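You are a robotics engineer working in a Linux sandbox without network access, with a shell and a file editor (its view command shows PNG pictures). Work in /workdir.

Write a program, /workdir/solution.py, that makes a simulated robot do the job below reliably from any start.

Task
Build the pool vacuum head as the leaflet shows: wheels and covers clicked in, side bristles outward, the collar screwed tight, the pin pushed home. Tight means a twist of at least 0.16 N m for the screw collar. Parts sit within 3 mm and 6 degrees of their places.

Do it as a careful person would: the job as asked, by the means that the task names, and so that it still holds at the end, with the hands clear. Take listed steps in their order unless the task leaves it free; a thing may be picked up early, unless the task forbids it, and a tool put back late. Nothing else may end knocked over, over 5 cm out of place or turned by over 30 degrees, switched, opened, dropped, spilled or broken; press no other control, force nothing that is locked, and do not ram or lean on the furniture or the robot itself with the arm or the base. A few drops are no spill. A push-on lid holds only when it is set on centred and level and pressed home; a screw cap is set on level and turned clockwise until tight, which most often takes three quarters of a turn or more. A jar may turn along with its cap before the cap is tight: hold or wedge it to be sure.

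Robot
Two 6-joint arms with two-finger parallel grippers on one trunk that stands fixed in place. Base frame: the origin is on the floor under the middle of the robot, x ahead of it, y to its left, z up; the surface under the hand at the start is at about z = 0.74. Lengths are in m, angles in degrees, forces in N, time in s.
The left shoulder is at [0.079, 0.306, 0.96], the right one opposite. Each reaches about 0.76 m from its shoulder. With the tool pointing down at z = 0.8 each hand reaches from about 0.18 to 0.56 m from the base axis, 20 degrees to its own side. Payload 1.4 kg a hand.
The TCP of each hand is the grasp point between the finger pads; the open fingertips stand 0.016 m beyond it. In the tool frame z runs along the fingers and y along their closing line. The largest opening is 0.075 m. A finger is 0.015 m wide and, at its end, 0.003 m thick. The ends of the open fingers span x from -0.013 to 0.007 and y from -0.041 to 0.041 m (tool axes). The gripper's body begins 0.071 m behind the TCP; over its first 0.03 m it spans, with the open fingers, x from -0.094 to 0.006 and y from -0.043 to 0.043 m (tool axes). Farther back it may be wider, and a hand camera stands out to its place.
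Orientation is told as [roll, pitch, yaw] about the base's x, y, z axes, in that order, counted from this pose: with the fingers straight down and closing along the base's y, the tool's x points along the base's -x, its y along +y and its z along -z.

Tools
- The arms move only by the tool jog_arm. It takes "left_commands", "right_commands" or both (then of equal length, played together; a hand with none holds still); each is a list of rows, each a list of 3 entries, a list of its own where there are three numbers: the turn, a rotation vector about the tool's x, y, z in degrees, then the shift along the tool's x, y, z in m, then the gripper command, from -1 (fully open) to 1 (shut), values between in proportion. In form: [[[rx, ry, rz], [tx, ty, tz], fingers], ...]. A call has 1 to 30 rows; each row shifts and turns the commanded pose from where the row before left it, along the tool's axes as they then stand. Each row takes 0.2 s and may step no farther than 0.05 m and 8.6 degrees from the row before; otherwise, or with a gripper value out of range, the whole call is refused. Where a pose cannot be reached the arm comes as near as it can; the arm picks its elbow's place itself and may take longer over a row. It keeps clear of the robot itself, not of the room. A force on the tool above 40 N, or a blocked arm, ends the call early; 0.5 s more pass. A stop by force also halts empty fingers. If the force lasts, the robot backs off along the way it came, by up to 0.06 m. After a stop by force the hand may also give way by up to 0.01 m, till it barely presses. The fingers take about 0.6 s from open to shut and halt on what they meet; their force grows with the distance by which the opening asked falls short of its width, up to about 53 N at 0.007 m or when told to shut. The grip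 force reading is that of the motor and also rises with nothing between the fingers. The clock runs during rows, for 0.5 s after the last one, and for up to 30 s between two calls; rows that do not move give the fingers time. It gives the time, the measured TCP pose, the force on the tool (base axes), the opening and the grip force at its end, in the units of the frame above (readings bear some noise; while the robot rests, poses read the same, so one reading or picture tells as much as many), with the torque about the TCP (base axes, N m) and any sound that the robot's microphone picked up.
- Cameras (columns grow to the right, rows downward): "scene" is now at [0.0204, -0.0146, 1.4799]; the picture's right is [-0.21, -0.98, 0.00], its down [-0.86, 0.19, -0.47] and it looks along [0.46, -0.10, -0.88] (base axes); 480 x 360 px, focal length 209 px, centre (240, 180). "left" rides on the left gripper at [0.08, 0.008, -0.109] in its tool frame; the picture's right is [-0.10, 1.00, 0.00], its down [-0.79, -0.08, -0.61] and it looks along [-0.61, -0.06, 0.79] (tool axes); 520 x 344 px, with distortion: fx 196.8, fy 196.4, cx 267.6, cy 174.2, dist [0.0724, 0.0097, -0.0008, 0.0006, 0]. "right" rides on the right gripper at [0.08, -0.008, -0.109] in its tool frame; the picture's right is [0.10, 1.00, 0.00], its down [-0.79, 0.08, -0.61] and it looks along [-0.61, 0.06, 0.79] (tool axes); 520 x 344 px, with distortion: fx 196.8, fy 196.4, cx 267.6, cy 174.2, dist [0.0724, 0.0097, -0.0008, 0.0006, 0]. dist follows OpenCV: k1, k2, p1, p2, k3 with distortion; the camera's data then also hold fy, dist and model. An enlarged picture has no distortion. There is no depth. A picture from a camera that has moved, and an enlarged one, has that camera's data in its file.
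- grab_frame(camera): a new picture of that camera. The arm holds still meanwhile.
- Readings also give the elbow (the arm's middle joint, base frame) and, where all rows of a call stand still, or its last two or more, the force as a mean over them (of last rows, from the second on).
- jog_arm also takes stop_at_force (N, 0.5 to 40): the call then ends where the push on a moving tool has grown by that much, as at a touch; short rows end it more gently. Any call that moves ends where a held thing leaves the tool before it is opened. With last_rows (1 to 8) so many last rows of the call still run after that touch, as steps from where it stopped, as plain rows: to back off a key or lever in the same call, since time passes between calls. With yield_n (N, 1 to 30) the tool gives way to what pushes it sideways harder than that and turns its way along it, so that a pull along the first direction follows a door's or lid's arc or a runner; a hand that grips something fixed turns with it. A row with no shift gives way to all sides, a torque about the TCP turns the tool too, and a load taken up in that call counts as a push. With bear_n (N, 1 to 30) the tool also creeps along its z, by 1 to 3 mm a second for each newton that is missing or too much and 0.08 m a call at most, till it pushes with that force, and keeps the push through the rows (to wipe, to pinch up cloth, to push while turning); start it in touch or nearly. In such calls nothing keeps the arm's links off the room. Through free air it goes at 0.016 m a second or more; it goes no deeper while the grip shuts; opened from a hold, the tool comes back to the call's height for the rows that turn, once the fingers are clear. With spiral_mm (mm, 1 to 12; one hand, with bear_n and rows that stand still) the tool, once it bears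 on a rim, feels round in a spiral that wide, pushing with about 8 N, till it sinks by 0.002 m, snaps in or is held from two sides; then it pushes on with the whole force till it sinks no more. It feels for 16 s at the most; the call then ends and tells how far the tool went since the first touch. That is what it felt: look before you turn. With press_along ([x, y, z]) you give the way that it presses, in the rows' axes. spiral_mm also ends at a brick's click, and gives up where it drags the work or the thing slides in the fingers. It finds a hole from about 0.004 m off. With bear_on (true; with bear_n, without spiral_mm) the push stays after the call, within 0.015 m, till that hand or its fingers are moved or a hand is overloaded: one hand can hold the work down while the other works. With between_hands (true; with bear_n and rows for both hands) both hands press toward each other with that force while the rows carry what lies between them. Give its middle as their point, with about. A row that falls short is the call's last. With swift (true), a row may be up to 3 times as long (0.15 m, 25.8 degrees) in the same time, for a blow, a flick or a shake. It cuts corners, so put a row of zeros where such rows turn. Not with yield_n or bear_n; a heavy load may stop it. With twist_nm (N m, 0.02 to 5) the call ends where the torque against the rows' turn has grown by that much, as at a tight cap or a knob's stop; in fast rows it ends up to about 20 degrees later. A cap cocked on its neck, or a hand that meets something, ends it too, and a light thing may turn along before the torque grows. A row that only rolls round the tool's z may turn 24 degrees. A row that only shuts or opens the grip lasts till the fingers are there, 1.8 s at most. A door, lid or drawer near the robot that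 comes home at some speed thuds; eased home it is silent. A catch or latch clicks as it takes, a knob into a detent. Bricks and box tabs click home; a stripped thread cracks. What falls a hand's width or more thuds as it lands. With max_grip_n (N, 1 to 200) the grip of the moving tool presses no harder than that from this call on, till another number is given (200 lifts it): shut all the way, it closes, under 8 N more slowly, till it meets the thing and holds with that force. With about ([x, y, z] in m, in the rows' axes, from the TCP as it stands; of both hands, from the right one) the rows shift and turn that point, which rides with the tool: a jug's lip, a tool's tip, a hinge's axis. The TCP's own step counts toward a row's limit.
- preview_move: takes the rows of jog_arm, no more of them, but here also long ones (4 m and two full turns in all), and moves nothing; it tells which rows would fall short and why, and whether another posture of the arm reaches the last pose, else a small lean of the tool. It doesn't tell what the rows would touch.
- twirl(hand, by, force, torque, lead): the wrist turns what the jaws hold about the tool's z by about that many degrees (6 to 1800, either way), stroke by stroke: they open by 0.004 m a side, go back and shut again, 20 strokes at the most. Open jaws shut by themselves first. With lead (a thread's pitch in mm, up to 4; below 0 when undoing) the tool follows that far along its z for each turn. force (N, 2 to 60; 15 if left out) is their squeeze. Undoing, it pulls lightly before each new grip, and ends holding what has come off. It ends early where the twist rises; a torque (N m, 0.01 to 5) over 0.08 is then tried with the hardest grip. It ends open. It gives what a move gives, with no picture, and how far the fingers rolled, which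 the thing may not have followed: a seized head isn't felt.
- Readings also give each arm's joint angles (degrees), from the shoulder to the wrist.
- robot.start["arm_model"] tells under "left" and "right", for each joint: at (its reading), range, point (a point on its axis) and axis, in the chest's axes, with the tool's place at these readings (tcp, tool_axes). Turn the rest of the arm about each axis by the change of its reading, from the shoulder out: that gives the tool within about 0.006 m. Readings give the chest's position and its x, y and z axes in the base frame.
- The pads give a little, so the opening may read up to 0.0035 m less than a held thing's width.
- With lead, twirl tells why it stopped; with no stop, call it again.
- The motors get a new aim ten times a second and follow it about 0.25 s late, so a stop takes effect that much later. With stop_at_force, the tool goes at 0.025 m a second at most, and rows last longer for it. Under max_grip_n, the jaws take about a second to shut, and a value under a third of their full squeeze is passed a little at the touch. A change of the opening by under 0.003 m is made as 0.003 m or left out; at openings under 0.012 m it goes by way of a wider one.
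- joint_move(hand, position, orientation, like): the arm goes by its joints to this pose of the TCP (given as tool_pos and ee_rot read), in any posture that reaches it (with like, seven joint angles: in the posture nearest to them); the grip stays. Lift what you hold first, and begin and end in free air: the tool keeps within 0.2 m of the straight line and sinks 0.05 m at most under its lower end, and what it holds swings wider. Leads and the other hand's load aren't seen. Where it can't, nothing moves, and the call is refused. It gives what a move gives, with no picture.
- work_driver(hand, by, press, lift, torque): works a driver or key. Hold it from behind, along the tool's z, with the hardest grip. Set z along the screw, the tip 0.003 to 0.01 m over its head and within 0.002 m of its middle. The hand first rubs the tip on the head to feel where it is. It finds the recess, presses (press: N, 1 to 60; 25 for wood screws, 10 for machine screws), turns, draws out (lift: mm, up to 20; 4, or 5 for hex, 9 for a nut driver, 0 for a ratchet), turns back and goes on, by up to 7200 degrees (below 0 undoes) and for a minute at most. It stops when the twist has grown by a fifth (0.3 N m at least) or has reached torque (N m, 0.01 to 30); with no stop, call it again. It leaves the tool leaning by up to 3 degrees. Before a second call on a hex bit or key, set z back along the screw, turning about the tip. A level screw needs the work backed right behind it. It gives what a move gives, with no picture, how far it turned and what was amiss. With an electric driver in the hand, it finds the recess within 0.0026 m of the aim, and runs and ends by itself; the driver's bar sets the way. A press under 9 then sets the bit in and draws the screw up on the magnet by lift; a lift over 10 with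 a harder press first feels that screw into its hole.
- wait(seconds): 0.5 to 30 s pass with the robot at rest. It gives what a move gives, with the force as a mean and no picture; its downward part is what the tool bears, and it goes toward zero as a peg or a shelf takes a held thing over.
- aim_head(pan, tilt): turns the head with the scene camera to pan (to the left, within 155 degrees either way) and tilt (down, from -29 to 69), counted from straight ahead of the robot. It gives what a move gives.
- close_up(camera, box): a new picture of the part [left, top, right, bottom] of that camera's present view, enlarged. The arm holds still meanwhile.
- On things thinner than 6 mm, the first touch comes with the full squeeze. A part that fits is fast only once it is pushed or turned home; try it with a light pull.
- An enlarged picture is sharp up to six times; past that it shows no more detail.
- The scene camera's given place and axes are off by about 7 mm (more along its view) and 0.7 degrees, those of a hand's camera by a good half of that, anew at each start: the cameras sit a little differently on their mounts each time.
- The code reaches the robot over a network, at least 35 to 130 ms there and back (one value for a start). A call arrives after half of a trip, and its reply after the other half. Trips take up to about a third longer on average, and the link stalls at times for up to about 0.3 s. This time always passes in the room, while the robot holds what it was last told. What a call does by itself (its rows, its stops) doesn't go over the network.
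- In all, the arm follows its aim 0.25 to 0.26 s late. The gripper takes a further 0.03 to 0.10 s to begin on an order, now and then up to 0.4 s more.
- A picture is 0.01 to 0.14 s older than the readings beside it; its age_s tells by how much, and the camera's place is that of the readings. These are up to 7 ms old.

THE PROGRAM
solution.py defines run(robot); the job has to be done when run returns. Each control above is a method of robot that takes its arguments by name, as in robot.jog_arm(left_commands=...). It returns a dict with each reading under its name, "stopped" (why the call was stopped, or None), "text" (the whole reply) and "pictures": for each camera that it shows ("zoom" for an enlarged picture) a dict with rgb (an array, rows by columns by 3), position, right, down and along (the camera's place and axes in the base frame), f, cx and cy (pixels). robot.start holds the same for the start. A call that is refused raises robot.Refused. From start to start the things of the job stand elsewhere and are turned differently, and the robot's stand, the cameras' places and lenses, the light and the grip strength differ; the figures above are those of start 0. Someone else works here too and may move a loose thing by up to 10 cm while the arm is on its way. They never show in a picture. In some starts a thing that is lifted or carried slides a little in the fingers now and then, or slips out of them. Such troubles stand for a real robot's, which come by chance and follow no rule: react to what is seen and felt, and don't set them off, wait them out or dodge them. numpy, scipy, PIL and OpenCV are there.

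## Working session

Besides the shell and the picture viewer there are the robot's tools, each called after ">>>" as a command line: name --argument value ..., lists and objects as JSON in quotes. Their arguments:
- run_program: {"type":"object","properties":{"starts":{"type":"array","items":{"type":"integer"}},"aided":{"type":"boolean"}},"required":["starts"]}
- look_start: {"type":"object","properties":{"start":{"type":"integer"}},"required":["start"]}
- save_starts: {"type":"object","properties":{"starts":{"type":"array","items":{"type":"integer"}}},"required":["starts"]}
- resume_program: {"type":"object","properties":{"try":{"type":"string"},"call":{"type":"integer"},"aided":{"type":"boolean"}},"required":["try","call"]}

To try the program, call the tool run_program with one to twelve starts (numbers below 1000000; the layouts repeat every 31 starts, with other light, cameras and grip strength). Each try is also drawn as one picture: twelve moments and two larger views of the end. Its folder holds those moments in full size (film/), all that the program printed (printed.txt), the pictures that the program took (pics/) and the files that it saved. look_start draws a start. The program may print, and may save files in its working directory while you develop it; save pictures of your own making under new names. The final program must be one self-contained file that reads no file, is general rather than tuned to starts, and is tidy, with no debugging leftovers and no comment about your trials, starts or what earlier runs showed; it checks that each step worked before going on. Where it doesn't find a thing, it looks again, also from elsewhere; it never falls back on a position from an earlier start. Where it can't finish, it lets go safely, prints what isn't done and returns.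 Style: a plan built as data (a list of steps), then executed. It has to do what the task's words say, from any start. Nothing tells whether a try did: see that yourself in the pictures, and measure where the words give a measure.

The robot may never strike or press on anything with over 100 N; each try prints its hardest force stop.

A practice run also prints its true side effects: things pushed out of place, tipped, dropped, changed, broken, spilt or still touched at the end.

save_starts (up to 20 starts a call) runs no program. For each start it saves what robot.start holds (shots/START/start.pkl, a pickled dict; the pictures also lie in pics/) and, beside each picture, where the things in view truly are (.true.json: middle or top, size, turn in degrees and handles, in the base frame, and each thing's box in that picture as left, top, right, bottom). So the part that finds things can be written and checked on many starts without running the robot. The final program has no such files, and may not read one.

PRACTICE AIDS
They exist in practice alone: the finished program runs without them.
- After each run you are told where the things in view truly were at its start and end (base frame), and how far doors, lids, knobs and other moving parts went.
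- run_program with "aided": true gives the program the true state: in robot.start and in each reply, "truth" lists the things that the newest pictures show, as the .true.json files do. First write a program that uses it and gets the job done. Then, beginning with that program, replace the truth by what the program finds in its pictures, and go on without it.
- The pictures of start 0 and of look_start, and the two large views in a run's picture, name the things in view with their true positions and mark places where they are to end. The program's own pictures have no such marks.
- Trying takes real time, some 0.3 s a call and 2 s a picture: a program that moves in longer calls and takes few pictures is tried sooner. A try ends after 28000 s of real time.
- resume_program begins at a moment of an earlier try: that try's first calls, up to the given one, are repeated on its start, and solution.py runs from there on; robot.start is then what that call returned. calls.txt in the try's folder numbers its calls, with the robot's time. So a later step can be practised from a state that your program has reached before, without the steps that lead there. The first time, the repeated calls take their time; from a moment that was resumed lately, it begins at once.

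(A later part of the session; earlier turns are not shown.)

View /workdir/tmp/m.png

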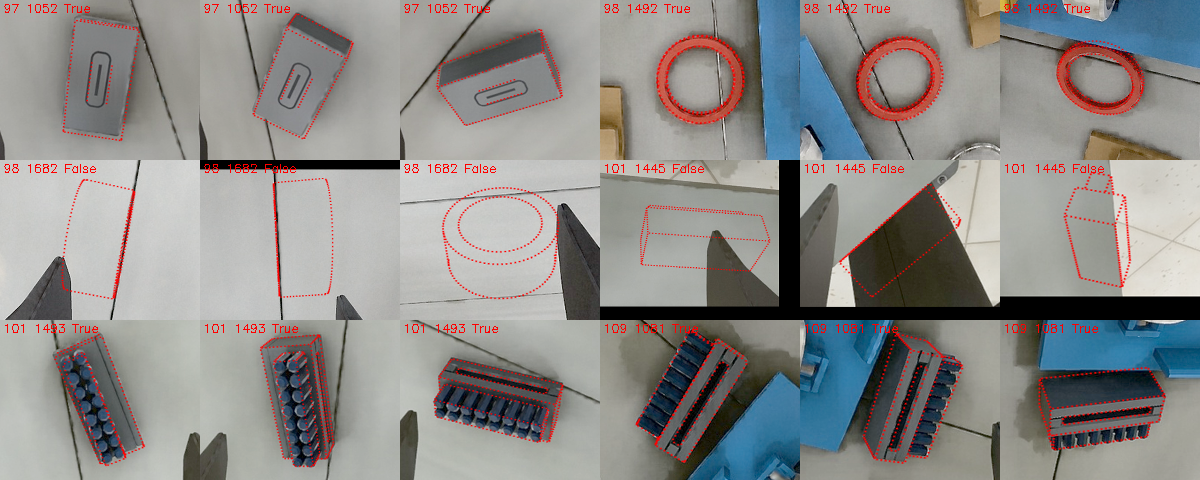

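```bash
cd /workdir; ls; wc -l src/*.py; cat src/a_geometry.py src/b_models.py
```

```text
dev
pics
runs
shots
solution.py
src
start0
tmp
tools
   186 src/a_geometry.py
   312 src/b_models.py
   343 src/c_vision.py
   345 src/d_arm.py
   263 src/e_bench.py
   290 src/f_plan.py
   546 src/g_job.py
   177 src/h_steps.py
  2462 total
from contextlib import suppress
from dataclasses import dataclass, replace
from functools import lru_cache

import cv2
import numpy as np
from scipy.optimize import least_squares
from scipy.spatial import ConvexHull
from scipy.spatial.transform import Rotation
from scipy.special import ndtr

MM = 1e-3
DEG = np.pi / 180
TABLE = 0.74
UP = np.array([0.0, 0.0, 1.0])
DOWN = np.diag([-1.0, 1.0, -1.0])


# ---------------------------------------------------------------- geometry

def rot(v):
    """The rotation matrix of a rotation vector."""
    a = np.sqrt(v[0] ** 2 + v[1] ** 2 + v[2] ** 2) + 1e-12
    K = np.array([[0, -v[2], v[1]], [v[2], 0, -v[0]], [-v[1], v[0], 0]]) / a
    return np.eye(3) + np.sin(a) * K + (1 - np.cos(a)) * K @ K


def rx(a):
    return rot((a, 0, 0))


def ry(a):
    return rot((0, a, 0))


def rz(a):
    return rot((0, 0, a))


def rotvec(R):
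    return Rotation.from_matrix(R).as_rotvec()


def angle(R):
    return np.arccos(np.clip((np.trace(R) - 1) / 2, -1, 1))


def turn_onto(a, b):
    """The least rotation that takes direction a to direction b."""
    v = np.cross(a, b)
    return rot(unit(v) * np.arctan2(norm(v), np.dot(a, b)))


def norm(v):
    return float(np.linalg.norm(v))


def unit(v):
    return np.asarray(v) / (norm(v) + 1e-12)


def pose(p=(0, 0, 0), R=None):
    T = np.eye(4)
    T[:3, 3] = p
    if R is not None:
        T[:3, :3] = R
    return T


def inv(T):
    return pose(-T[:3, :3].T @ T[:3, 3], T[:3, :3].T)


def shifted(T, d):
    return pose(T[:3, 3] + d, T[:3, :3])


def turned(T, R):
    """The pose T turned about its own origin by R, given in the outer frame."""
    return pose(T[:3, 3], R @ T[:3, :3])


def apply(T, P):
    return P @ T[:3, :3].T + T[:3, 3]


def offset(A, B):
    """Shift and turn, in the outer frame, that take pose A to pose B."""
    return np.r_[B[:3, 3] - A[:3, 3], rotvec(B[:3, :3] @ A[:3, :3].T)]


def moved(T, x):
    return pose(T[:3, 3] + x[:3], rot(x[3:]) @ T[:3, :3])


def circle(n, start=0.0):
    a = (np.arange(n) + start) * 2 * np.pi / n
    return np.c_[np.cos(a), np.sin(a)]


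def grid(*axes):
    return np.stack(np.meshgrid(*axes, indexing='ij'), -1).reshape(-1, len(axes))


AXES = {'z': np.eye(3), 'x': np.eye(3)[[2, 0, 1]], 'y': np.eye(3)[[1, 2, 0]]}


class Shape:
    """Convex solids, which hide what is behind them, and the edges that a picture shows. Built in mm."""

    def __init__(self):
        self.corners, self.planes, self.lines, self.rims, self.barrels = [], [], [], [], []

    def solid(self, points):
        points = np.array(points, float) * MM
        planes = ConvexHull(points).equations
        self.corners.append(points)
        self.planes.append(planes[np.unique(planes.round(6), axis=0, return_index=True)[1]].astype(np.float32))

    def path(self, points):
        points = np.array(points, float) * MM
        self.lines += zip(points, points[1:])

    def loop(self, points):
        self.path([*points, points[0]])

    def prism(self, outline, axis, lo, hi, edges=True):
        a, b = (np.array([[u, v, w] for u, v in outline], float) @ AXES[axis].T for w in (lo, hi))
        self.solid(np.r_[a, b])
        if edges:
            self.loop(a)
            self.loop(b)
            self.lines += zip(a * MM, b * MM)

    def box(self, x, y, z, edges=True):
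        self.prism([(x[0], y[0]), (x[1], y[0]), (x[1], y[1]), (x[0], y[1])], 'z', *z, edges)

    def rim(self, r, height, axis='z', at=(0, 0)):
        self.rims.append((AXES[axis], np.array([*at, height]) * MM, r * MM))

    def drum(self, r, lo, hi, axis='z', at=(0, 0), rims=(0, 1), bore=0):
        """A cylinder, or a tube where a bore is given."""
        ring = circle(16)
        if bore:
            for a, b in zip(ring, np.roll(ring, 1, 0)):
                self.prism(np.array([a * r, b * r, b * bore * 1.02, a * bore * 1.02]) + at, axis, lo, hi, False)
        else:
            self.prism(ring * r + at, axis, lo, hi, False)
        for i in rims:
            self.rim(r, (lo, hi)[i], axis, at)
        self.barrels.append((AXES[axis], np.array(at) * MM, r * MM, lo * MM, hi * MM))

    def samples(self, eye, gap):
        """Points on the edges and on the outlines of round sides as seen from eye, and their tangents."""
        lines, points, tangents = list(self.lines), [], []
        for A, at, r, lo, hi in self.barrels:
            e = (eye @ A)[:2] - at
            for side in (-1, 1):
                a = np.arctan2(e[1], e[0]) + side * np.arccos(r / max(norm(e), r * 1.001))
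                c = at + r * np.array([np.cos(a), np.sin(a)])
                lines.append((A @ [*c, lo], A @ [*c, hi]))
        a, b = np.array(lines).transpose(1, 0, 2)
        length = np.linalg.norm(b - a, axis=1)
        n = np.floor(length / gap + 0.37).astype(int)
        i = np.repeat(np.arange(len(n)), n)
        t = (np.arange(n.sum()) - np.repeat(np.cumsum(n) - n, n) + 0.5) / n[i]
        points.append(a[i] + t[:, None] * (b - a)[i])
        tangents.append((b - a)[i] / length[i, None])
        for A, centre, r in self.rims:
            c = circle(max(6, int(2 * np.pi * r / gap)), 0.3)
            points.append((centre + r * c @ np.eye(3)[:2]) @ A.T)
            tangents.append(c @ [[0, 1, 0], [-1, 0, 0]] @ A.T)
        return np.vstack(points), np.vstack(tangents)

    def hides(self, P, eye, grow=-0.12 * MM):
        """Which of the points P a solid, grown by so much, hides from eye."""
        if not len(P) or not self.planes:
            return np.zeros(len(P), bool)
        E = np.vstack(self.planes) - np.float32([0, 0, 0, grow])
        first = np.cumsum([0] + [len(e) for e in self.planes[:-1]])
        a = E[:, :3] @ P.T.astype(np.float32) + E[:, 3:]
        b = (E[:, :3] @ eye.astype(np.float32) + E[:, 3])[:, None]
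        t = a / np.where(a == b, np.float32(1e-9), a - b)
        enter = np.maximum.reduceat(np.where(a > 0, np.where(b > 0, 9, t), 0), first)
        leave = np.minimum.reduceat(np.where(b > 0, t, 1), first)
        return (enter < leave).any(0)


# ---------------------------------------------------------------- the things, in mm

PLATE = 16 * MM
SIGNS = (-1, 1)
CORNERS = [(1, 1), (1, -1), (-1, 1), (-1, -1)]


def oblong(x, y, half_x, half_y, z):
    return [(x + a * half_x, y + b * half_y, z) for a, b in ((-1, -1), (1, -1), (1, 1), (-1, 1))]


def wall(shape, axis, inner, side, span, thick, high, bevel):
    """A wall along an axis, from `inner` outward to that side, with a lead-in on its inner top edge."""
    outer = inner + side * thick
    section = [(inner, 0), (outer, 0), (outer, high), (inner + side * bevel, high), (inner, high - 1.5 * bevel)]
    shape.prism(section if axis == 'x' else [(v, u) for u, v in section], axis, *span)


def plate_shape():
    s = Shape()
    s.loop(oblong(0, 0, 75, 180, 0))
    s.box((-75, 75), (-180, 180), (-5.6, 0), False)
    for a, b in CORNERS:
        s.loop(oblong(36 * a, 134 * b, 21.5, 8.5, 0))
    return s


def deck_shape():
    s = plate_shape()
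    s.loop(oblong(0, 0, 75, 180, -5.6))
    for a, b in CORNERS:
        x, slot, frame = 36 * a, 134 * b, 77 * b
        for c in SIGNS:
            wall(s, 'x', slot + 17.2 * c, c, (x - 8.05, x + 8.05), 4.25, 10.6, 1.6)
            for d in SIGNS:
                wall(s, 'y', x + 3.8 * d, d, (slot + 8.9 * c, slot + 17.4 * c), 4.25, 10.6, 1.6)
            wall(s, 'x', frame + 27.4 * c, c, (x - 18.7, x + 18.7), 3.3, 5, 1.3)
            wall(s, 'y', x + 15.4 * c, c, (frame - 27.4, frame + 27.4), 3.3, 5, 1.3)
    for c in SIGNS:
        s.box((-22, 22), (169 * c - 1.95, 169 * c + 1.95), (0, 17.2))
        s.box((54 + 11.67 * c, 54 + 14.17 * c), (-12.3, 12.3), (0, 15.6))
        s.rim(4.4, 5.9 * c, 'y', (34.2, 54))
    s.box((43.2, 64.8), (-5.9, 5.9), (0, 43.85))
    s.box((48.4, 59.6), (18.7, 22.25), (0, 39.65))
    s.drum(21.85, 0, 16, rims=(0,))
    s.drum(22.1, 16, 29.7, rims=(1,))
    s.drum(21.85, 29.7, 32.6, rims=(1,))
    s.drum(16.45, 32.6, 45.5)
    s.prism(circle(16) * 15.3, 'z', 45.5, 47.1, False)
    s.rim(15.3, 47.1)
    s.rim(13.3, 47.1)
    return s


def wheel_shape():
    s = Shape()
    s.drum(20, -5.85, 5.85, 'y')
    s.prism(circle(16) * 18.8, 'y', -7.06, 7.06, False)
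    s.drum(3.5, -17.4, 17.4, 'y')
    for c in SIGNS:
        s.rim(15.9, 7.06 * c, 'y')
        s.rim(18.8, 7.06 * c, 'y')
    return s


def block_shape(x, y, z):
    s = Shape()
    s.box((-x, x), (-y, y), (-z, z))
    return s


def weight_shape():
    s = block_shape(14.8, 26.8, 8.45)
    for c in SIGNS:
        s.path([(4.8 * c, -10, 8.45), (4.8 * c, 10, 8.45)])
    return s


def brush_shape():
    s = block_shape(28.5, 8.33, 11.84)
    s.box((-25.55, 25.55), (8.33, 21.2), (-8.5, 1.5))
    s.loop(oblong(0, 0, 22.3, 2.3, -11.84))
    return s


def ring_shape():
    s = Shape()
    s.drum(21.5, -1.8, 1.8, bore=16.93)
    for c in SIGNS:
        s.rim(16.93, 1.8 * c)
    return s


def swivel_shape():
    s = Shape()
    s.drum(21.3, -29, -27)
    s.drum(19.2, -27, 27, rims=(0,))
    s.prism(circle(16) * 18.3, 'z', 27, 29, False)
    s.rim(18.3, 29)
    s.rim(15.9, 29)
    return s


def collar_shape():
    s = Shape()
    s.drum(27.5, -11.9, 11.9)
    s.rim(19.9, 11.9)
    return s


def fork_shape():
    s = Shape()
    s.drum(14, -8.5, 62)
    s.rim(11.3, 62)
    s.box((-10.8, 10.8), (-12.3, 12.3), (-16.7, -8.5))
    for c in SIGNS:
        s.box((-10.8, 10.8), (6.5 * c, 12.3 * c), (-62, -16.7))
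        s.rim(4.35, 12.3 * c, 'y', (-27.7, 0))
    return s


def pin_shape():
    s = block_shape(7.8, 9.7, 7.8)
    s.drum(3.95, 9.7, 38, 'y')
    s.prism(circle(16) * 2.4, 'y', 38, 39.5, False)
    s.rim(2.4, 39.5, 'y')
    return s


def stand_shape():
    s = Shape()
    s.box((-27, 27), (-27, 27), (0, 3))
    s.box((-30, 30), (-9, 9), (3, 14))
    return s


def tray_shape():
    s = Shape()
    s.box((-135, 135), (-26, 26), (0, 3))
    for x in (-100, -33, 33, 100):
        s.box((x - 19, x + 19), (-11, 11), (3, 9))
    return s


def finger_shape(opening):
    """The fingers in the tool frame: their solids, and their outline as the hand's camera sees it."""
    s = Shape()
    knuckle = [(8.2, 0, -12.3), (8.2, 7.4, -12.3), (-29, 0, -12.3), (-29, 4, -12.3)]
    for c in SIGNS:
        def placed(points):
            return [(x, c * (opening / MM / 2 + thick), z) for x, thick, z in points]
        s.solid(placed([(7, 0, 16), (7.8, 2.6, 15.7), (-3.5, 0, 16), (-3.5, 2.6, 15.7), *knuckle]))
        s.solid(placed([(8.5, 22, -47.6), (8.5, 1, -66), (8.5, 22, -66), (-60, 2, -47), (-60, 12, -66), *knuckle]))
        s.path(placed([(-45.4, 2.1, -30), (-16.1, 0.1, 1.7), (-3.45, 0.1, 15.9), (7, 0.1, 16), (7.8, 2.58, 15.7),
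                       (8.2, 7.42, -12.3), (8.5, 22, -47.6)]))
    return s


def hand_shape(opening):
    s = finger_shape(opening)
    s.box((-94, 8), (-47, 47), (-135, -66), False)
    return s


def spins(axis, degrees):
    return [rot(np.eye(3)['xyz'.index(axis)] * a * DEG) for a in degrees]


def seat(x, y, z, yaw=0):
    return pose(np.array([x, y, z]) * MM, rz(yaw * DEG))


@dataclass
class Pinch:
    """A way to hold a part: the fingertips' place and the tool's axes in the part's frame."""
    tool: np.ndarray
    width: float
    cost: float
    fits: bool


def pinches(at, width, headings, leans=range(-30, 51, 10), cost=0.0, fits=True, frame=np.eye(3)):
    """Holds from above at that point, closing along the y of each heading; `fits` if they serve at the seat."""
    return [Pinch(pose(np.array(at) * MM, frame @ rz(h * DEG) @ ry(-a * DEG) @ DOWN) @ pose(-FINGERTIPS),
                  width * MM, cost, fits) for h in headings for a in leans]


@dataclass(eq=False)
class Kind:
    name: str
    shape: Shape
    tone: str
    period: int                                         # yaw after which it looks the same; 0 if round
    plain: float                                        # the rating at which a picture plainly shows it
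    pinches: list = ()
    seats: list = ()                                    # its places in the deck's frame
    gates: tuple = ()                                   # narrows: mm before the seat, and the play to either side
    nose: float = 0                                     # mm from its origin to what leads through the gates
    pushes: tuple = (6,)                                # N with which it is pushed home, in turn
    clicks: bool = False
    squeeze: float = 50
    same: list = (np.eye(3),)                           # turns that leave it as it is
    either: list = None                                 # those of them that the hand may have at the seat
    rests: list = (np.eye(3),)                          # the ways it can lie
    inward: tuple = (0, 0, -1)
    floor: float = 0.0                                  # the height of what it lies on at first
    short: float = 0                                    # mm before the seat at which it is let go
    weight: float = 0.2
    aim: float = 1.5                                    # mm by which the fingers may miss their place on it
    farther: float = 0                                  # mm by which its rounded edges make it look farther away
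    proud: float = 2.5                                  # mm by which it may stand before its seat when let go
    zoom: float = 2.2
    tries: int = 12                                     # at its gates, before it is taken afresh

    def top(self, T):
        return apply(T, np.vstack(self.shape.corners))[:, 2].max()

    def bottom(self, T):
        return apply(T, np.vstack(self.shape.corners))[:, 2].min()

    def lying(self, R, x, y, floor=None):
        floor = self.floor if floor is None else floor
        return pose((x, y, TABLE + floor - (np.vstack(self.shape.corners) @ R[2]).min()), R)

    def settled(self, T):
        """The pose T, tilted to the nearest of the ways to lie."""
        up = T[2, :3]
        rests = [S @ R[2] for R in self.rests for S in self.same] + [*np.eye(3), *-np.eye(3)]
        return turned(T, turn_onto(T[:3, :3] @ max(rests, key=lambda rest: rest @ up), UP))

    def like(self, T, other):
        """Of the poses that look the same as T, the one turned most like the other."""
        twins = HALF if self.period == 180 and len(self.same) == 1 else self.same
        return pose(T[:3, 3], min((T[:3, :3] @ S for S in twins), key=lambda R: angle(R.T @ other[:3, :3])))

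    def guesses(self, x, y, step=15):
        return [self.lying(rz(a * DEG) @ R, x, y) for i, R in enumerate(self.rests)
                for a in range(0, 360 if i else max(1, self.period), step)]

    def tumbles(self):
        """Rotations that cover all the ways in which it may have fallen."""
        ups = []
        for up in map(unit, grid(*[[1e-6, -1, 1, -0.4, 0.4]] * 3)[1:]):
            if all(up @ S @ other < 0.96 for other in ups for S in self.same):
                ups.append(up)
        return [rz(a * DEG) @ turn_onto(up, UP) for up in ups for a in range(0, 360, 18)]

    def attitudes(self):
        """More ways to set it down: tilted, so that it falls upright, or on another of its sides."""
        x, y, z = np.ptp(np.vstack(self.shape.corners), axis=0)
        tilt = min(20, np.arctan(min(x, y) / z) / 2 / DEG)
        tilts = (tilt, -tilt)[:1 + (self.period == 360)]
        long, short = 'xy' if x > y else 'yx'
        return spins(long, (*tilts, 90, 90 + tilt / 2, 180)) + spins(short, (*tilts, 90))

    def rolled_pinches(self):
        """Holds from all round, by which it is righted after a fall."""
        widths = {h: p.width / MM for p in self.pinches for h in range(0, self.period or 90, 90)
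                  if abs(rz(h * DEG)[:, 1] @ p.tool[:3, 1]) > 0.99}
        middle, leans = (0, 0, 30 * (self is FORK)), range(-180, 180, 12)
        height = np.ptp(np.vstack(self.shape.corners)[:, 2]) / MM
        holds = [p for h, width in widths.items() for p in pinches(middle, width, [h], leans, 1.5, False)]
        if 10 < height < 30:
            holds += pinches(middle, height, [0], leans[::2], 2.5, False, rx(90 * DEG))
        return holds


FINGERTIPS = np.array([1.5, 0, 11]) * MM
BRUSH_ROWS = [(grid(np.linspace(-23, 23, 29), [y], [z]) * MM, y > 9) for y, z in (     # and whether they are bristly
    (12, 1.5), (17, 1.5), (21.2, -0.8), (21.2, -6.2), (12, -8.5), (17, -8.5), (-8.33, -7), (-8.33, -1), (-3, 11.84))]
ROUND, HALF = spins('z', range(0, 360, 15)), spins('z', (0, 180))
FLIPS = HALF + spins('x', [180]) + spins('y', [180])

DECK = Kind('deck', deck_shape(), 'blue', 360, 1.3, floor=PLATE - 5.6 * MM)
DECK_PLATE = plate_shape()
TRAY = Kind('tray', tray_shape(), 'card', 180, 1.3)
STAND = Kind('stand', stand_shape(), 'card', 180, 1.1)
WHEEL = Kind('wheel', wheel_shape(), 'white', 180, 0.95,
             pinches((0, 0, 15), 14.1, [0]) + pinches((0, 0, 0), 40, [90], range(-90, 91, 10), 1, False),
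             [seat(36 * a, 134 * b, 4.3) for a, b in CORNERS], [(26.3, 4, 1.8), (16.5, 4, 1.4), (10, 1.9, 1.4)],
             pushes=(10, 20), clicks=True, same=[S @ H for S in spins('y', range(0, 360, 15)) for H in HALF],
             either=HALF, rests=[np.eye(3), rx(56 * DEG)], farther=-1.2)
WEIGHT = Kind('weight', weight_shape(), 'grey', 180, 1.35,
              pinches((0, 0, 5.5), 29.6, [90]) + pinches((0, 0, 5.5), 53.6, [0], cost=1),
              [seat(36 * a, 77 * b, 8.45) for a, b in CORNERS], [(5, 1.4, 1.4)], 8.45, weight=2.2, same=HALF,
              farther=-1, proud=1.2)
COVER = Kind('cover', block_shape(18.4, 30.5, 7.5), 'yellow', 180, 1.5,
             pinches((0, 0, 3.5), 36.8, [90]) + pinches((0, 0, 3.5), 61, [0], cost=1.5),
             [seat(36 * a, 77 * b, 12.5) for a, b in CORNERS], [(11.9, 0.55, 0.55)], 7.5, pushes=(10, 20), clicks=True,
             squeeze=40, same=HALF, farther=1.3)
BRUSH = Kind('brush', brush_shape(), 'dark', 360, 1.45,
             pinches((0, 0, 4), 57, [90, 270]) + pinches((0, 0, 9.5), 16.7, [0, 180], cost=0.7),
             [seat(0, 169, 11.84), seat(0, -169, 11.84, 180)], [(20, 0.6, 1.2)], 11.84, pushes=(10, 18), farther=-1)
RING = Kind('ring', ring_shape(), 'red', 0, 1.4,
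            pinches((0, 0, 3), 43, [0], range(-20, 41, 10)) + pinches((0, 0, 4.8), 43, [0], range(-10, 11, 10), 2),
            [seat(0, 0, 36)], [(12.9, 1.3, 1.3)], 1.8, pushes=(), squeeze=10, same=ROUND, short=2, aim=0.8, proud=4,
            floor=14 * MM)
SWIVEL = Kind('swivel', swivel_shape(), 'white', 0, 0.95, pinches((0, 0, 12), 38.4, [0]),
              [seat(0, 0, 67.8)], [(8.4, 1.3, 1.3)], 29, squeeze=30, same=ROUND)
COLLAR = Kind('collar', collar_shape(), 'dark', 0, 1.45, pinches((0, 0, 3), 55, [0], range(-10, 41, 10)),
              [seat(0, 0, 35.2)], [(73.5, 3, 3), (50, 1.4, 1.4)], pushes=(4,), squeeze=30, same=ROUND, short=8, proud=11)
FORK = Kind('fork', fork_shape(), 'white', 180, 0.85,       # from ahead, the swivel would hide its seat
            pinches((0, 0, 30), 28, (45, 135)) + pinches((0, 0, 30), 28, (60, 120), cost=0.4)
            + pinches((0, 0, 30), 28, (75, 90, 105), cost=1.2) + pinches((0, 0, 30), 28, (-25, 0, 25), fits=False),
            [seat(54, 0, 62)], [(44, 2, 0.35), (15.6, 0.35, 2)], 62, same=HALF, zoom=2.0, tries=24)
PIN = Kind('pin', pin_shape(), 'orange', 360, 1.4,          # the more the hand leans, the less the pin's tip shows
           [pinches((0, -3, 2), 15.6, [90], [lean], 0.25 * (lean - 33))[0] for lean in (33, 36, 39, 42)]
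           + pinches((0, 0, 2), 15.6, [90, 270], fits=False),
           [seat(54, -21.8, 34.2)], [(29, 1.5, 1.5)], 39.5, inward=(0, 1, 0), short=12, proud=21, zoom=2.6)
PARTS = [WHEEL, WEIGHT, COVER, BRUSH, RING, SWIVEL, COLLAR, FORK, PIN]
```

```bash
cd /workdir; cat src/c_vision.py
```

```text
# ---------------------------------------------------------------- pictures

def ramp(v, lo, hi):
    return np.clip((v - lo) / (hi - lo), 0, 1)


def given_pose(shot):
    axes = np.array([shot['right'], shot['down'], shot['along']]).T
    return pose(shot['position'], Rotation.from_matrix(axes).as_matrix())


class Picture:
    """A picture without distortion, taken from pose T, of things about `distance` away."""

    def __init__(self, shot, T, distance):
        self.rgb, self.f, self.T, self.distance = shot['rgb'], shot['f'], T, distance
        self.centre = np.array([shot['cx'], shot['cy']]) - 0.5
        self.size = np.array(self.rgb.shape[1::-1])
        self.image = cv2.GaussianBlur(self.rgb.astype(np.float32), (0, 0), 0.7)
        self.maps = {}

    def pixels(self, C):
        return C[..., :2] / np.maximum(C[..., 2:], 1e-3) * self.f + self.centre

    def project(self, P):
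        return self.pixels(apply(inv(self.T), P))

    def rays(self, u):
        return np.concatenate([(u - self.centre) / self.f, np.ones_like(u[..., :1])], -1) @ self.T[:3, :3].T

    def on_plane(self, u, point, normal=UP):
        rays = self.rays(u)
        return self.T[:3, 3] + rays * (np.dot(point - self.T[:3, 3], normal) / (rays @ normal))[..., None]

    def ground(self, z):
        """For every pixel, the point at that height which it shows; far away where it looks over it."""
        rays = self.rays(np.dstack(np.meshgrid(*(np.arange(n, dtype=float) for n in self.size))))
        return self.T[:3, 3] + rays * ((z - self.T[2, 3]) / np.minimum(rays[..., 2:], -0.01))

    def scale(self, point):
        """Pixels to the metre at that point."""
        return self.f / max(0.08, self.T[:3, 2] @ (point - self.T[:3, 3]))

    def grain(self):
        """Two maps that tell the direction of edges: cosine and sine of twice its angle, faded where there is none."""
        if 'grain' not in self.maps:
            soft = cv2.GaussianBlur(np.sqrt(self.image + 4) * 16, (0, 0), 0.9)
            gx, gy = cv2.Sobel(soft, -1, 1, 0) / 8, cv2.Sobel(soft, -1, 0, 1) / 8
            xx, yy, xy = (gx * gx).sum(2), (gy * gy).sum(2), (gx * gy).sum(2)
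            self.maps['grain'] = (xx - yy) / (xx + yy + 30), 2 * xy / (xx + yy + 30)
        return self.maps['grain']

    def tone(self, name):
        """How well each pixel has the named colour (0 to 1), taking the table around it as a neutral grey."""
        if name not in self.maps:
            if 'relative' not in self.maps:
                small = cv2.resize(self.rgb, None, fx=0.125, fy=0.125, interpolation=cv2.INTER_AREA)
                plain = (np.ptp(small, axis=2) < 0.22 * small.max(2)) & (small.max(2) > 70)
                small[~plain] = np.median(small[plain], 0) if plain.any() else 150
                ground = cv2.medianBlur(small, min(99, int(0.008 * self.f / self.distance) * 2 + 1))
                ground = cv2.resize(cv2.blur(ground.astype(np.float32), (3, 3)), tuple(self.size))
                r, g, b = cv2.split(np.log(self.image + 10) - np.log(ground + 10))
                self.maps['relative'] = g, r - g, g - b
            self.maps[name] = TONES[name](*self.maps['relative']).astype(np.float32)
        return self.maps[name]

    def cover(self, shape, T):
        """The pixels that the shape's solids cover."""
        mask = np.zeros(self.rgb.shape[:2], np.uint8)
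        for corners in shape.corners:
            u = np.clip(self.project(apply(T, corners)), -4000, 4000)
            cv2.fillConvexPoly(mask, cv2.convexHull(np.round(u * 16).astype(np.int32)), 1, shift=4)
        return mask


def neutral(red, yellow):
    return ramp(np.hypot(red, yellow), 0.35, 0.2)


def deck_blue(light, red, yellow):
    return ramp(-red - yellow, 0.7, 1.0) * ramp(light, -1.5, -1.0)


TONES = {
    'blue': lambda light, red, yellow: ramp(-red - yellow, 0.35, 0.7),
    'navy': lambda light, red, yellow: ramp(-red - yellow, 0.35, 0.6) * (1 - deck_blue(light, red, yellow)),
    'yellow': lambda light, red, yellow: ramp(yellow - red, 0.3, 0.55) * ramp(red, 0.6, 0.45) * ramp(yellow, 0, 0.3),
    'orange': lambda light, red, yellow: ramp(red, 0.38, 0.55) * ramp(yellow - 0.5 * red, -0.1, 0.1),
    'red': lambda light, red, yellow: ramp(red, 0.5, 0.8) * ramp(yellow - 0.5 * red, 0.1, -0.1),
    'card': lambda light, red, yellow: ramp(red + yellow, 0.3, 0.5) * ramp(red, 0.6, 0.45) * ramp(yellow, 1.0, 0.8),
    'white': lambda light, red, yellow: ramp(light, 0.03, 0.25) * neutral(red, yellow),
    'grey': lambda light, red, yellow: ramp(-red - yellow, 0.025, 0.065) * neutral(red, yellow) * ramp(light, -1.4, -1),
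    'dark': lambda light, red, yellow: (ramp(-light - 2 * yellow, 0.3, 0.7) * ramp(red, 0.5, 0.3)
                                        * (1 - deck_blue(light, red, yellow))),
}


def in_view(shape, T, P, pic, others):
    """The indices of those of the shape's points P that the picture shows."""
    C = apply(inv(pic.T) @ T, P)
    u = pic.pixels(C)
    i = np.flatnonzero((C[:, 2] > 0.02) & (u > 3).all(1) & (u < pic.size - 4).all(1))
    for other, at in others:
        i = i[~other.hides(apply(inv(at) @ T, P[i]), apply(inv(at), pic.T[:3, 3]), 0.6 * MM)]
    return i[~shape.hides(P[i], apply(inv(T), pic.T[:3, 3]))]


def visible(shape, T, pic, others=(), gap=5):
    """Edge points of the shape at T that the picture shows, gap pixels apart: points, pixels and normals there."""
    P, tangent = shape.samples(apply(inv(T), pic.T[:3, 3]), gap / pic.scale(T[:3, 3]))
    i, M = in_view(shape, T, P, pic, others), inv(pic.T) @ T
    C = apply(M, P)
    u = pic.pixels(C)
    t = (pic.pixels(C[i] + 1e-4 * tangent[i] @ M[:3, :3].T) - u[i]) * C[i, 2:] / (1e-4 * pic.f)
    length = np.linalg.norm(t, axis=1)
    keep = length > 0.2
    return P[i[keep]], u[i[keep]], t[keep, ::-1] * [-1, 1] / length[keep, None]


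def read(image, u):
    return image[tuple(np.clip(np.round(u).astype(int), 0, np.array(image.shape[1::-1]) - 1).T[::-1])]


def window_sum(image, u, weights, reach):
    """For every shift within reach, the weighted sum of the image at the shifted pixels u."""
    if not len(u):
        return np.zeros((2 * reach + 1, 2 * reach + 1), np.float32)
    u = np.round(u).astype(int)
    lo, hi = u.min(0), u.max(0) + 1
    kernel = np.zeros((hi - lo)[::-1], np.float32)
    np.add.at(kernel, tuple((u - lo).T[::-1]), weights)
    patch = cv2.warpAffine(image, np.float32([[1, 0, reach - lo[0]], [0, 1, reach - lo[1]]]),
                           tuple(hi - lo + 2 * reach), flags=cv2.INTER_NEAREST)
    return cv2.matchTemplate(patch, kernel, cv2.TM_CCORR)


def likeness(shape, tone, T, pic, others=(), reach=0):
    """For every shift within reach: how well the shape's edges, and the colour step at its outline, suit the picture."""
    _, u, n = visible(shape, T, pic, others, 3)
    if len(u) < 8:
        return np.zeros((2, 2 * reach + 1, 2 * reach + 1))
    cos, sin = pic.grain()
    edges = (window_sum(cos, u, n[:, 0] ** 2 - n[:, 1] ** 2, reach) + window_sum(sin, u, 2 * n[:, 0] * n[:, 1], reach))
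    mask = pic.cover(shape, T)
    inward = read(mask, u + 2 * n).astype(np.float32) - read(mask, u - 2 * n)
    colour = window_sum(pic.tone(tone), np.r_[u + 2 * n, u - 2 * n], np.r_[inward, -inward], reach)
    return np.array([edges / len(u), colour / max(8, abs(inward).sum())])


def search(shape, tone, guesses, pic, others, reach, normal=UP):
    """Slides each guessed pose by up to reach (m) in the plane of that normal; gives (score, pose), best first."""
    found = []
    for T in guesses:
        pixels = int(np.ceil(reach * pic.scale(T[:3, 3])))
        fall = np.linspace(-1, 1, 2 * pixels + 1) ** 2
        score = likeness(shape, tone, T, pic, others, pixels).sum(0) - 0.04 * (fall + fall[:, None])
        shift = np.array(np.unravel_index(score.argmax(), score.shape)[::-1]) - pixels
        seen = visible(shape, T, pic, (), 12)[0]
        middle = apply(T, seen.mean(0)) if len(seen) else T[:3, 3]
        found.append((score.max(), shifted(T, pic.on_plane(pic.project(middle) + shift, middle, normal) - middle)))
    return sorted(found, key=lambda f: -f[0])


def search_views(kind, point, pics, others, reach):
    """The poses, within reach of the point and above the table, that suit several pictures best at once."""
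    places, found = point + grid(*[np.linspace(-reach, reach, 25)] * 3), []
    shifts = [pic.project(places) - pic.project(point) for pic in pics]
    for R in kind.tumbles():
        scores = -50 * np.maximum(0, kind.lying(R, 0, 0, -3 * MM)[2, 3] - places[:, 2])
        for pic, shift in zip(pics, shifts):
            pixels = int(abs(shift).max()) + 1
            image = likeness(kind.shape, kind.tone, pose(point, R), pic, others, pixels).sum(0)
            scores += read(cv2.blur(cv2.dilate(image, np.ones((3, 3))), (3, 3)), shift + pixels)
        found.append((scores.max(), pose(places[scores.argmax()], R)))
    return [T for _, T in sorted(found, key=lambda f: -f[0])]


def edge_marks(image, u, n, reach):
    """The strongest steps of colour along the normals n: their offsets in pixels and their strengths."""
    along = np.arange(-reach - 2, reach + 3, dtype=np.float32)
    steps = []
    for side in (-1.5, 0, 1.5):
        xy = ((u + side * n[:, ::-1] * [1, -1])[:, None] + along[:, None] * n[:, None]).astype(np.float32)
        v = cv2.remap(image, xy, None, cv2.INTER_LINEAR, borderMode=cv2.BORDER_REPLICATE).reshape(*xy.shape[:2], -1)
        steps.append((v[:, 2:] - v[:, :-2]) * 4 / np.sqrt(v.mean(1, keepdims=True) + 4))
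    m = np.linalg.norm(sum(steps) / 3, axis=2) - 0.5 * np.linalg.norm(steps[0] - steps[2], axis=2)
    a, b, c = m[:, :-2], m[:, 1:-1], m[:, 2:]
    peak = np.where((b > a) & (b >= c) & (b > 1.6), b, 0)
    place = along[2:-2] + np.clip(0.5 * (a - c) / np.minimum(a - 2 * b + c, -1e-6), -0.5, 0.5)
    best = np.argsort(-peak * np.exp(-0.5 * (along[2:-2] / reach) ** 2), axis=1)[:, :4]
    return np.take_along_axis(place, best, 1), np.take_along_axis(peak, best, 1)


def choose_marks(residual, strength, sigma):
    """For each edge point the mark that suits it best: its residual and its weight."""
    weight = strength / (strength + 5) * np.exp(-0.5 * (residual / sigma) ** 2)
    best = weight.argmax(1)[:, None]
    return np.take_along_axis(residual, best, 1)[:, 0], np.take_along_axis(weight, best, 1)[:, 0]


def slopes(pic, T, P, n):
    """The pixels of the shape's points P, and how a shift and a turn of the shape move them along their normals."""
    arms = P @ T[:3, :3].T
    C = apply(inv(pic.T), arms + T[:3, 3])
    g = np.c_[n, -(n * C[:, :2]).sum(1) / C[:, 2]] * (pic.f / C[:, 2:]) @ pic.T[:3, :3].T
    return pic.pixels(C), np.c_[g, np.cross(arms, g)]


def belief(shift, turn, R=np.eye(3)):
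    """The information matrix of a pose that is known to so many mm and degrees along and about the axes R."""
    A = np.kron(np.eye(2), R)
    return A @ np.diag(np.r_[np.ones(3) * shift * MM, np.ones(3) * turn * DEG] ** -2) @ A.T


class Outline:
    """The edges of a shape that some pictures show from about the pose T; with a tone, its silhouette in that tone."""

    def __init__(self, shape, T, pics, others=(), tone=None, gap=5):
        self.views = []
        for pic in pics:
            P, u, n = visible(shape, T, pic, others, gap)
            if tone and len(P):
                mask = pic.cover(shape, T)
                outer = read(mask, u + 2 * n) != read(mask, u - 2 * n)
                P, n = P[outer], n[outer]
            if len(P):
                self.views.append((pic, pic.tone(tone) * 80 + 20 if tone else pic.image, P, n))

    def best(self, starts, info, step, margin, prior=None):
        """The best fit from these starts, and from hops of `step` mm as long as they better it by the margin."""
        best = (starts[0], -1.0)
        for _ in range(5):
            found = max((self.fit(T, info, (3, 1.5, 0.8), prior) for T in starts), key=lambda f: f[1])
            if found[1] < best[1] + margin:
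                break
            best, starts = found, [shifted(found[0], d * step * MM) for d in np.r_[np.eye(3), -np.eye(3)]]
        return best

    def fit(self, T, info, reaches, prior=None):
        """Moves the shape till its edges lie on those of the pictures, which are sought within the reaches (mm)
        in turn. Gives the pose and how well it fits (0 to 1)."""
        prior, quality = T if prior is None else prior, 0.0
        for reach in reaches if self.views else ():
            marks = []
            for pic, image, P, n in self.views:
                u, pixels = pic.project(apply(T, P)), max(2, round(reach * MM * pic.scale(apply(T, P.mean(0)))))
                marks.append((pic, P, u, n, pixels, *edge_marks(image, u, n, pixels)))
            for share in np.geomspace(0.6, 0.25, 5):
                H, b, weights = info.copy(), info @ offset(T, prior), []
                for pic, P, u, n, pixels, place, strength in marks:
                    now, J = slopes(pic, T, P, n)
                    sigma = max(0.7, share * pixels)
                    residual, weight = choose_marks(place - ((now - u) * n).sum(1)[:, None], strength, sigma)
                    k = weight / (2 * sigma) ** 2
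                    H += (J.T * k) @ J
                    b += J.T @ (k * residual)
                    weights.append(weight)
                T = moved(T, np.linalg.solve(H, b))
            quality = np.concatenate(weights).sum() / max(30, sum(map(len, weights)))
        return T, float(quality)


def fit(shape, T, pics, info, others=(), reaches=(3, 1.2, 0.5), prior=None, tone=None):
    """Fits the shape to the pictures, or to a tone in them; what it shows of itself is found anew halfway."""
    prior, half = T if prior is None else prior, (len(reaches) + 1) // 2
    for part in filter(None, (reaches[:half], reaches[half:])):
        T, quality = Outline(shape, T, pics, others, tone).fit(T, info, part, prior)
    return T, quality


def measure(shape, T, pics, info, others, prior=None):
    """Fits the shape to the pictures from about T, taking care not to settle on a neighbouring edge."""
    prior = T if prior is None else prior
    T = Outline(shape, T, pics, others).best([T], info, 2.5, 0.04, prior)[0]
    return fit(shape, T, pics, info, others, (1.2, 0.6), prior)


def blobs(pic, kind, free, count):
    """The pixels in the free part of the picture at which patches of the kind's tone stand out most."""
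    size = (0.05 if kind is DECK else 0.008) * pic.f / pic.distance
    tone = pic.tone(kind.tone) + (0.7 * pic.tone('dark') if kind.tone == 'white' else 0)
    tone = cv2.medianBlur(tone, 5)
    if kind is not DECK:
        tone = cv2.morphologyEx(tone, cv2.MORPH_TOPHAT, np.ones((int(9 * size),) * 2))
    tone = cv2.GaussianBlur(tone * free, (0, 0), size)
    rows, columns = np.nonzero((tone > 0.1) & (tone == cv2.dilate(tone, np.ones((int(size * 2) * 2 + 1,) * 2))))
    peaks = []
    for u in np.c_[columns, rows][np.argsort(-tone[rows, columns])].astype(float):
        if len(peaks) < count and all(norm(u - other) > 2.5 * size for other in peaks):
            peaks.append(u)
    return peaks


def bristliness(T, pic, others):
    """How well a brush at T suits the picture in where it is navy or striped, and where plain."""
    total = 0.0
    for row, bristly in BRUSH_ROWS:
        u = pic.project(apply(T, row[in_view(BRUSH.shape, T, row, pic, others)]))
        if len(u) > 8:
            stripes = np.median(abs(np.diff(np.log(read(pic.image, u).mean(1) + 10))))
            seen = max(ramp(stripes, 0.06, 0.12), read(pic.tone('navy'), u).mean())
            total += len(u) / len(row) * (seen - 0.5 if bristly else -seen)
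    return total / 4


def rating(kind, T, quality, pic, others):
    """How plainly the picture shows the thing at T: by the fit, the edges, the outline's colour and the inside's."""
    edges, outline = likeness(kind.shape, kind.tone, T, pic, others).ravel()
    inside = cv2.mean(pic.tone(kind.tone), pic.cover(kind.shape, T))[0]
    return float(quality + edges + 0.5 * outline + 0.5 * inside + (kind is BRUSH and bristliness(T, pic, others)))


def match(kind, guesses, pic, others, reach, tries=3, info=belief((6, 6, 2), (1, 1, 10))):
    """The best poses of a thing that lies within reach of one of the guesses: (rating, pose), best first."""
    found = []
    for _, T in search(kind.shape, kind.tone, guesses, pic, others, reach)[:tries]:
        T, quality = fit(kind.shape, T, [pic], info, others, (5, 3, 2))
        found.append((rating(kind, T, quality, pic, others), T))
    return sorted(found, key=lambda f: -f[0])


def share_seen(shape, T, pic, others):
    """The share of the shape's edges that neither other things nor the picture's border cut off."""
    eye = apply(inv(T), pic.T[:3, 3])
    points = shape.samples(eye, 4 / pic.scale(T[:3, 3]))[0]
    return len(visible(shape, T, pic, others, 4)[0]) / max(1, (~shape.hides(points, eye)).sum())


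def mosaic(robot):
    """The scene camera's view of the table, enlarged piece by piece and matched in brightness."""
    robot.aim_head(pan=0, tilt=60)
    whole = robot.grab_frame(camera='scene')['pictures']['scene']['rgb'].astype(np.float32)
    height, width = whole.shape[0] // 4, whole.shape[1] // 4
    shots, tiles = [], []
    for top, left in grid(np.arange(2) * height + whole.shape[0] * 5 // 18, np.arange(4) * width).tolist():
        shots.append(robot.close_up(camera='scene', box=[left, top, left + width, top + height])['pictures']['zoom'])
        small = cv2.resize(shots[-1]['rgb'], (width, height), interpolation=cv2.INTER_AREA)
        gain = np.median((whole[top:top + height, left:left + width] + 5) / (small + 5.0), (0, 1))
        tiles.append(np.clip(shots[-1]['rgb'] * gain, 0, 255).astype(np.uint8))
    shot = dict(shots[0], rgb=np.vstack([np.hstack(tiles[:4]), np.hstack(tiles[4:])]))
    return Picture(shot, given_pose(shot), (shot['position'][2] - TABLE) * 1.15)
```

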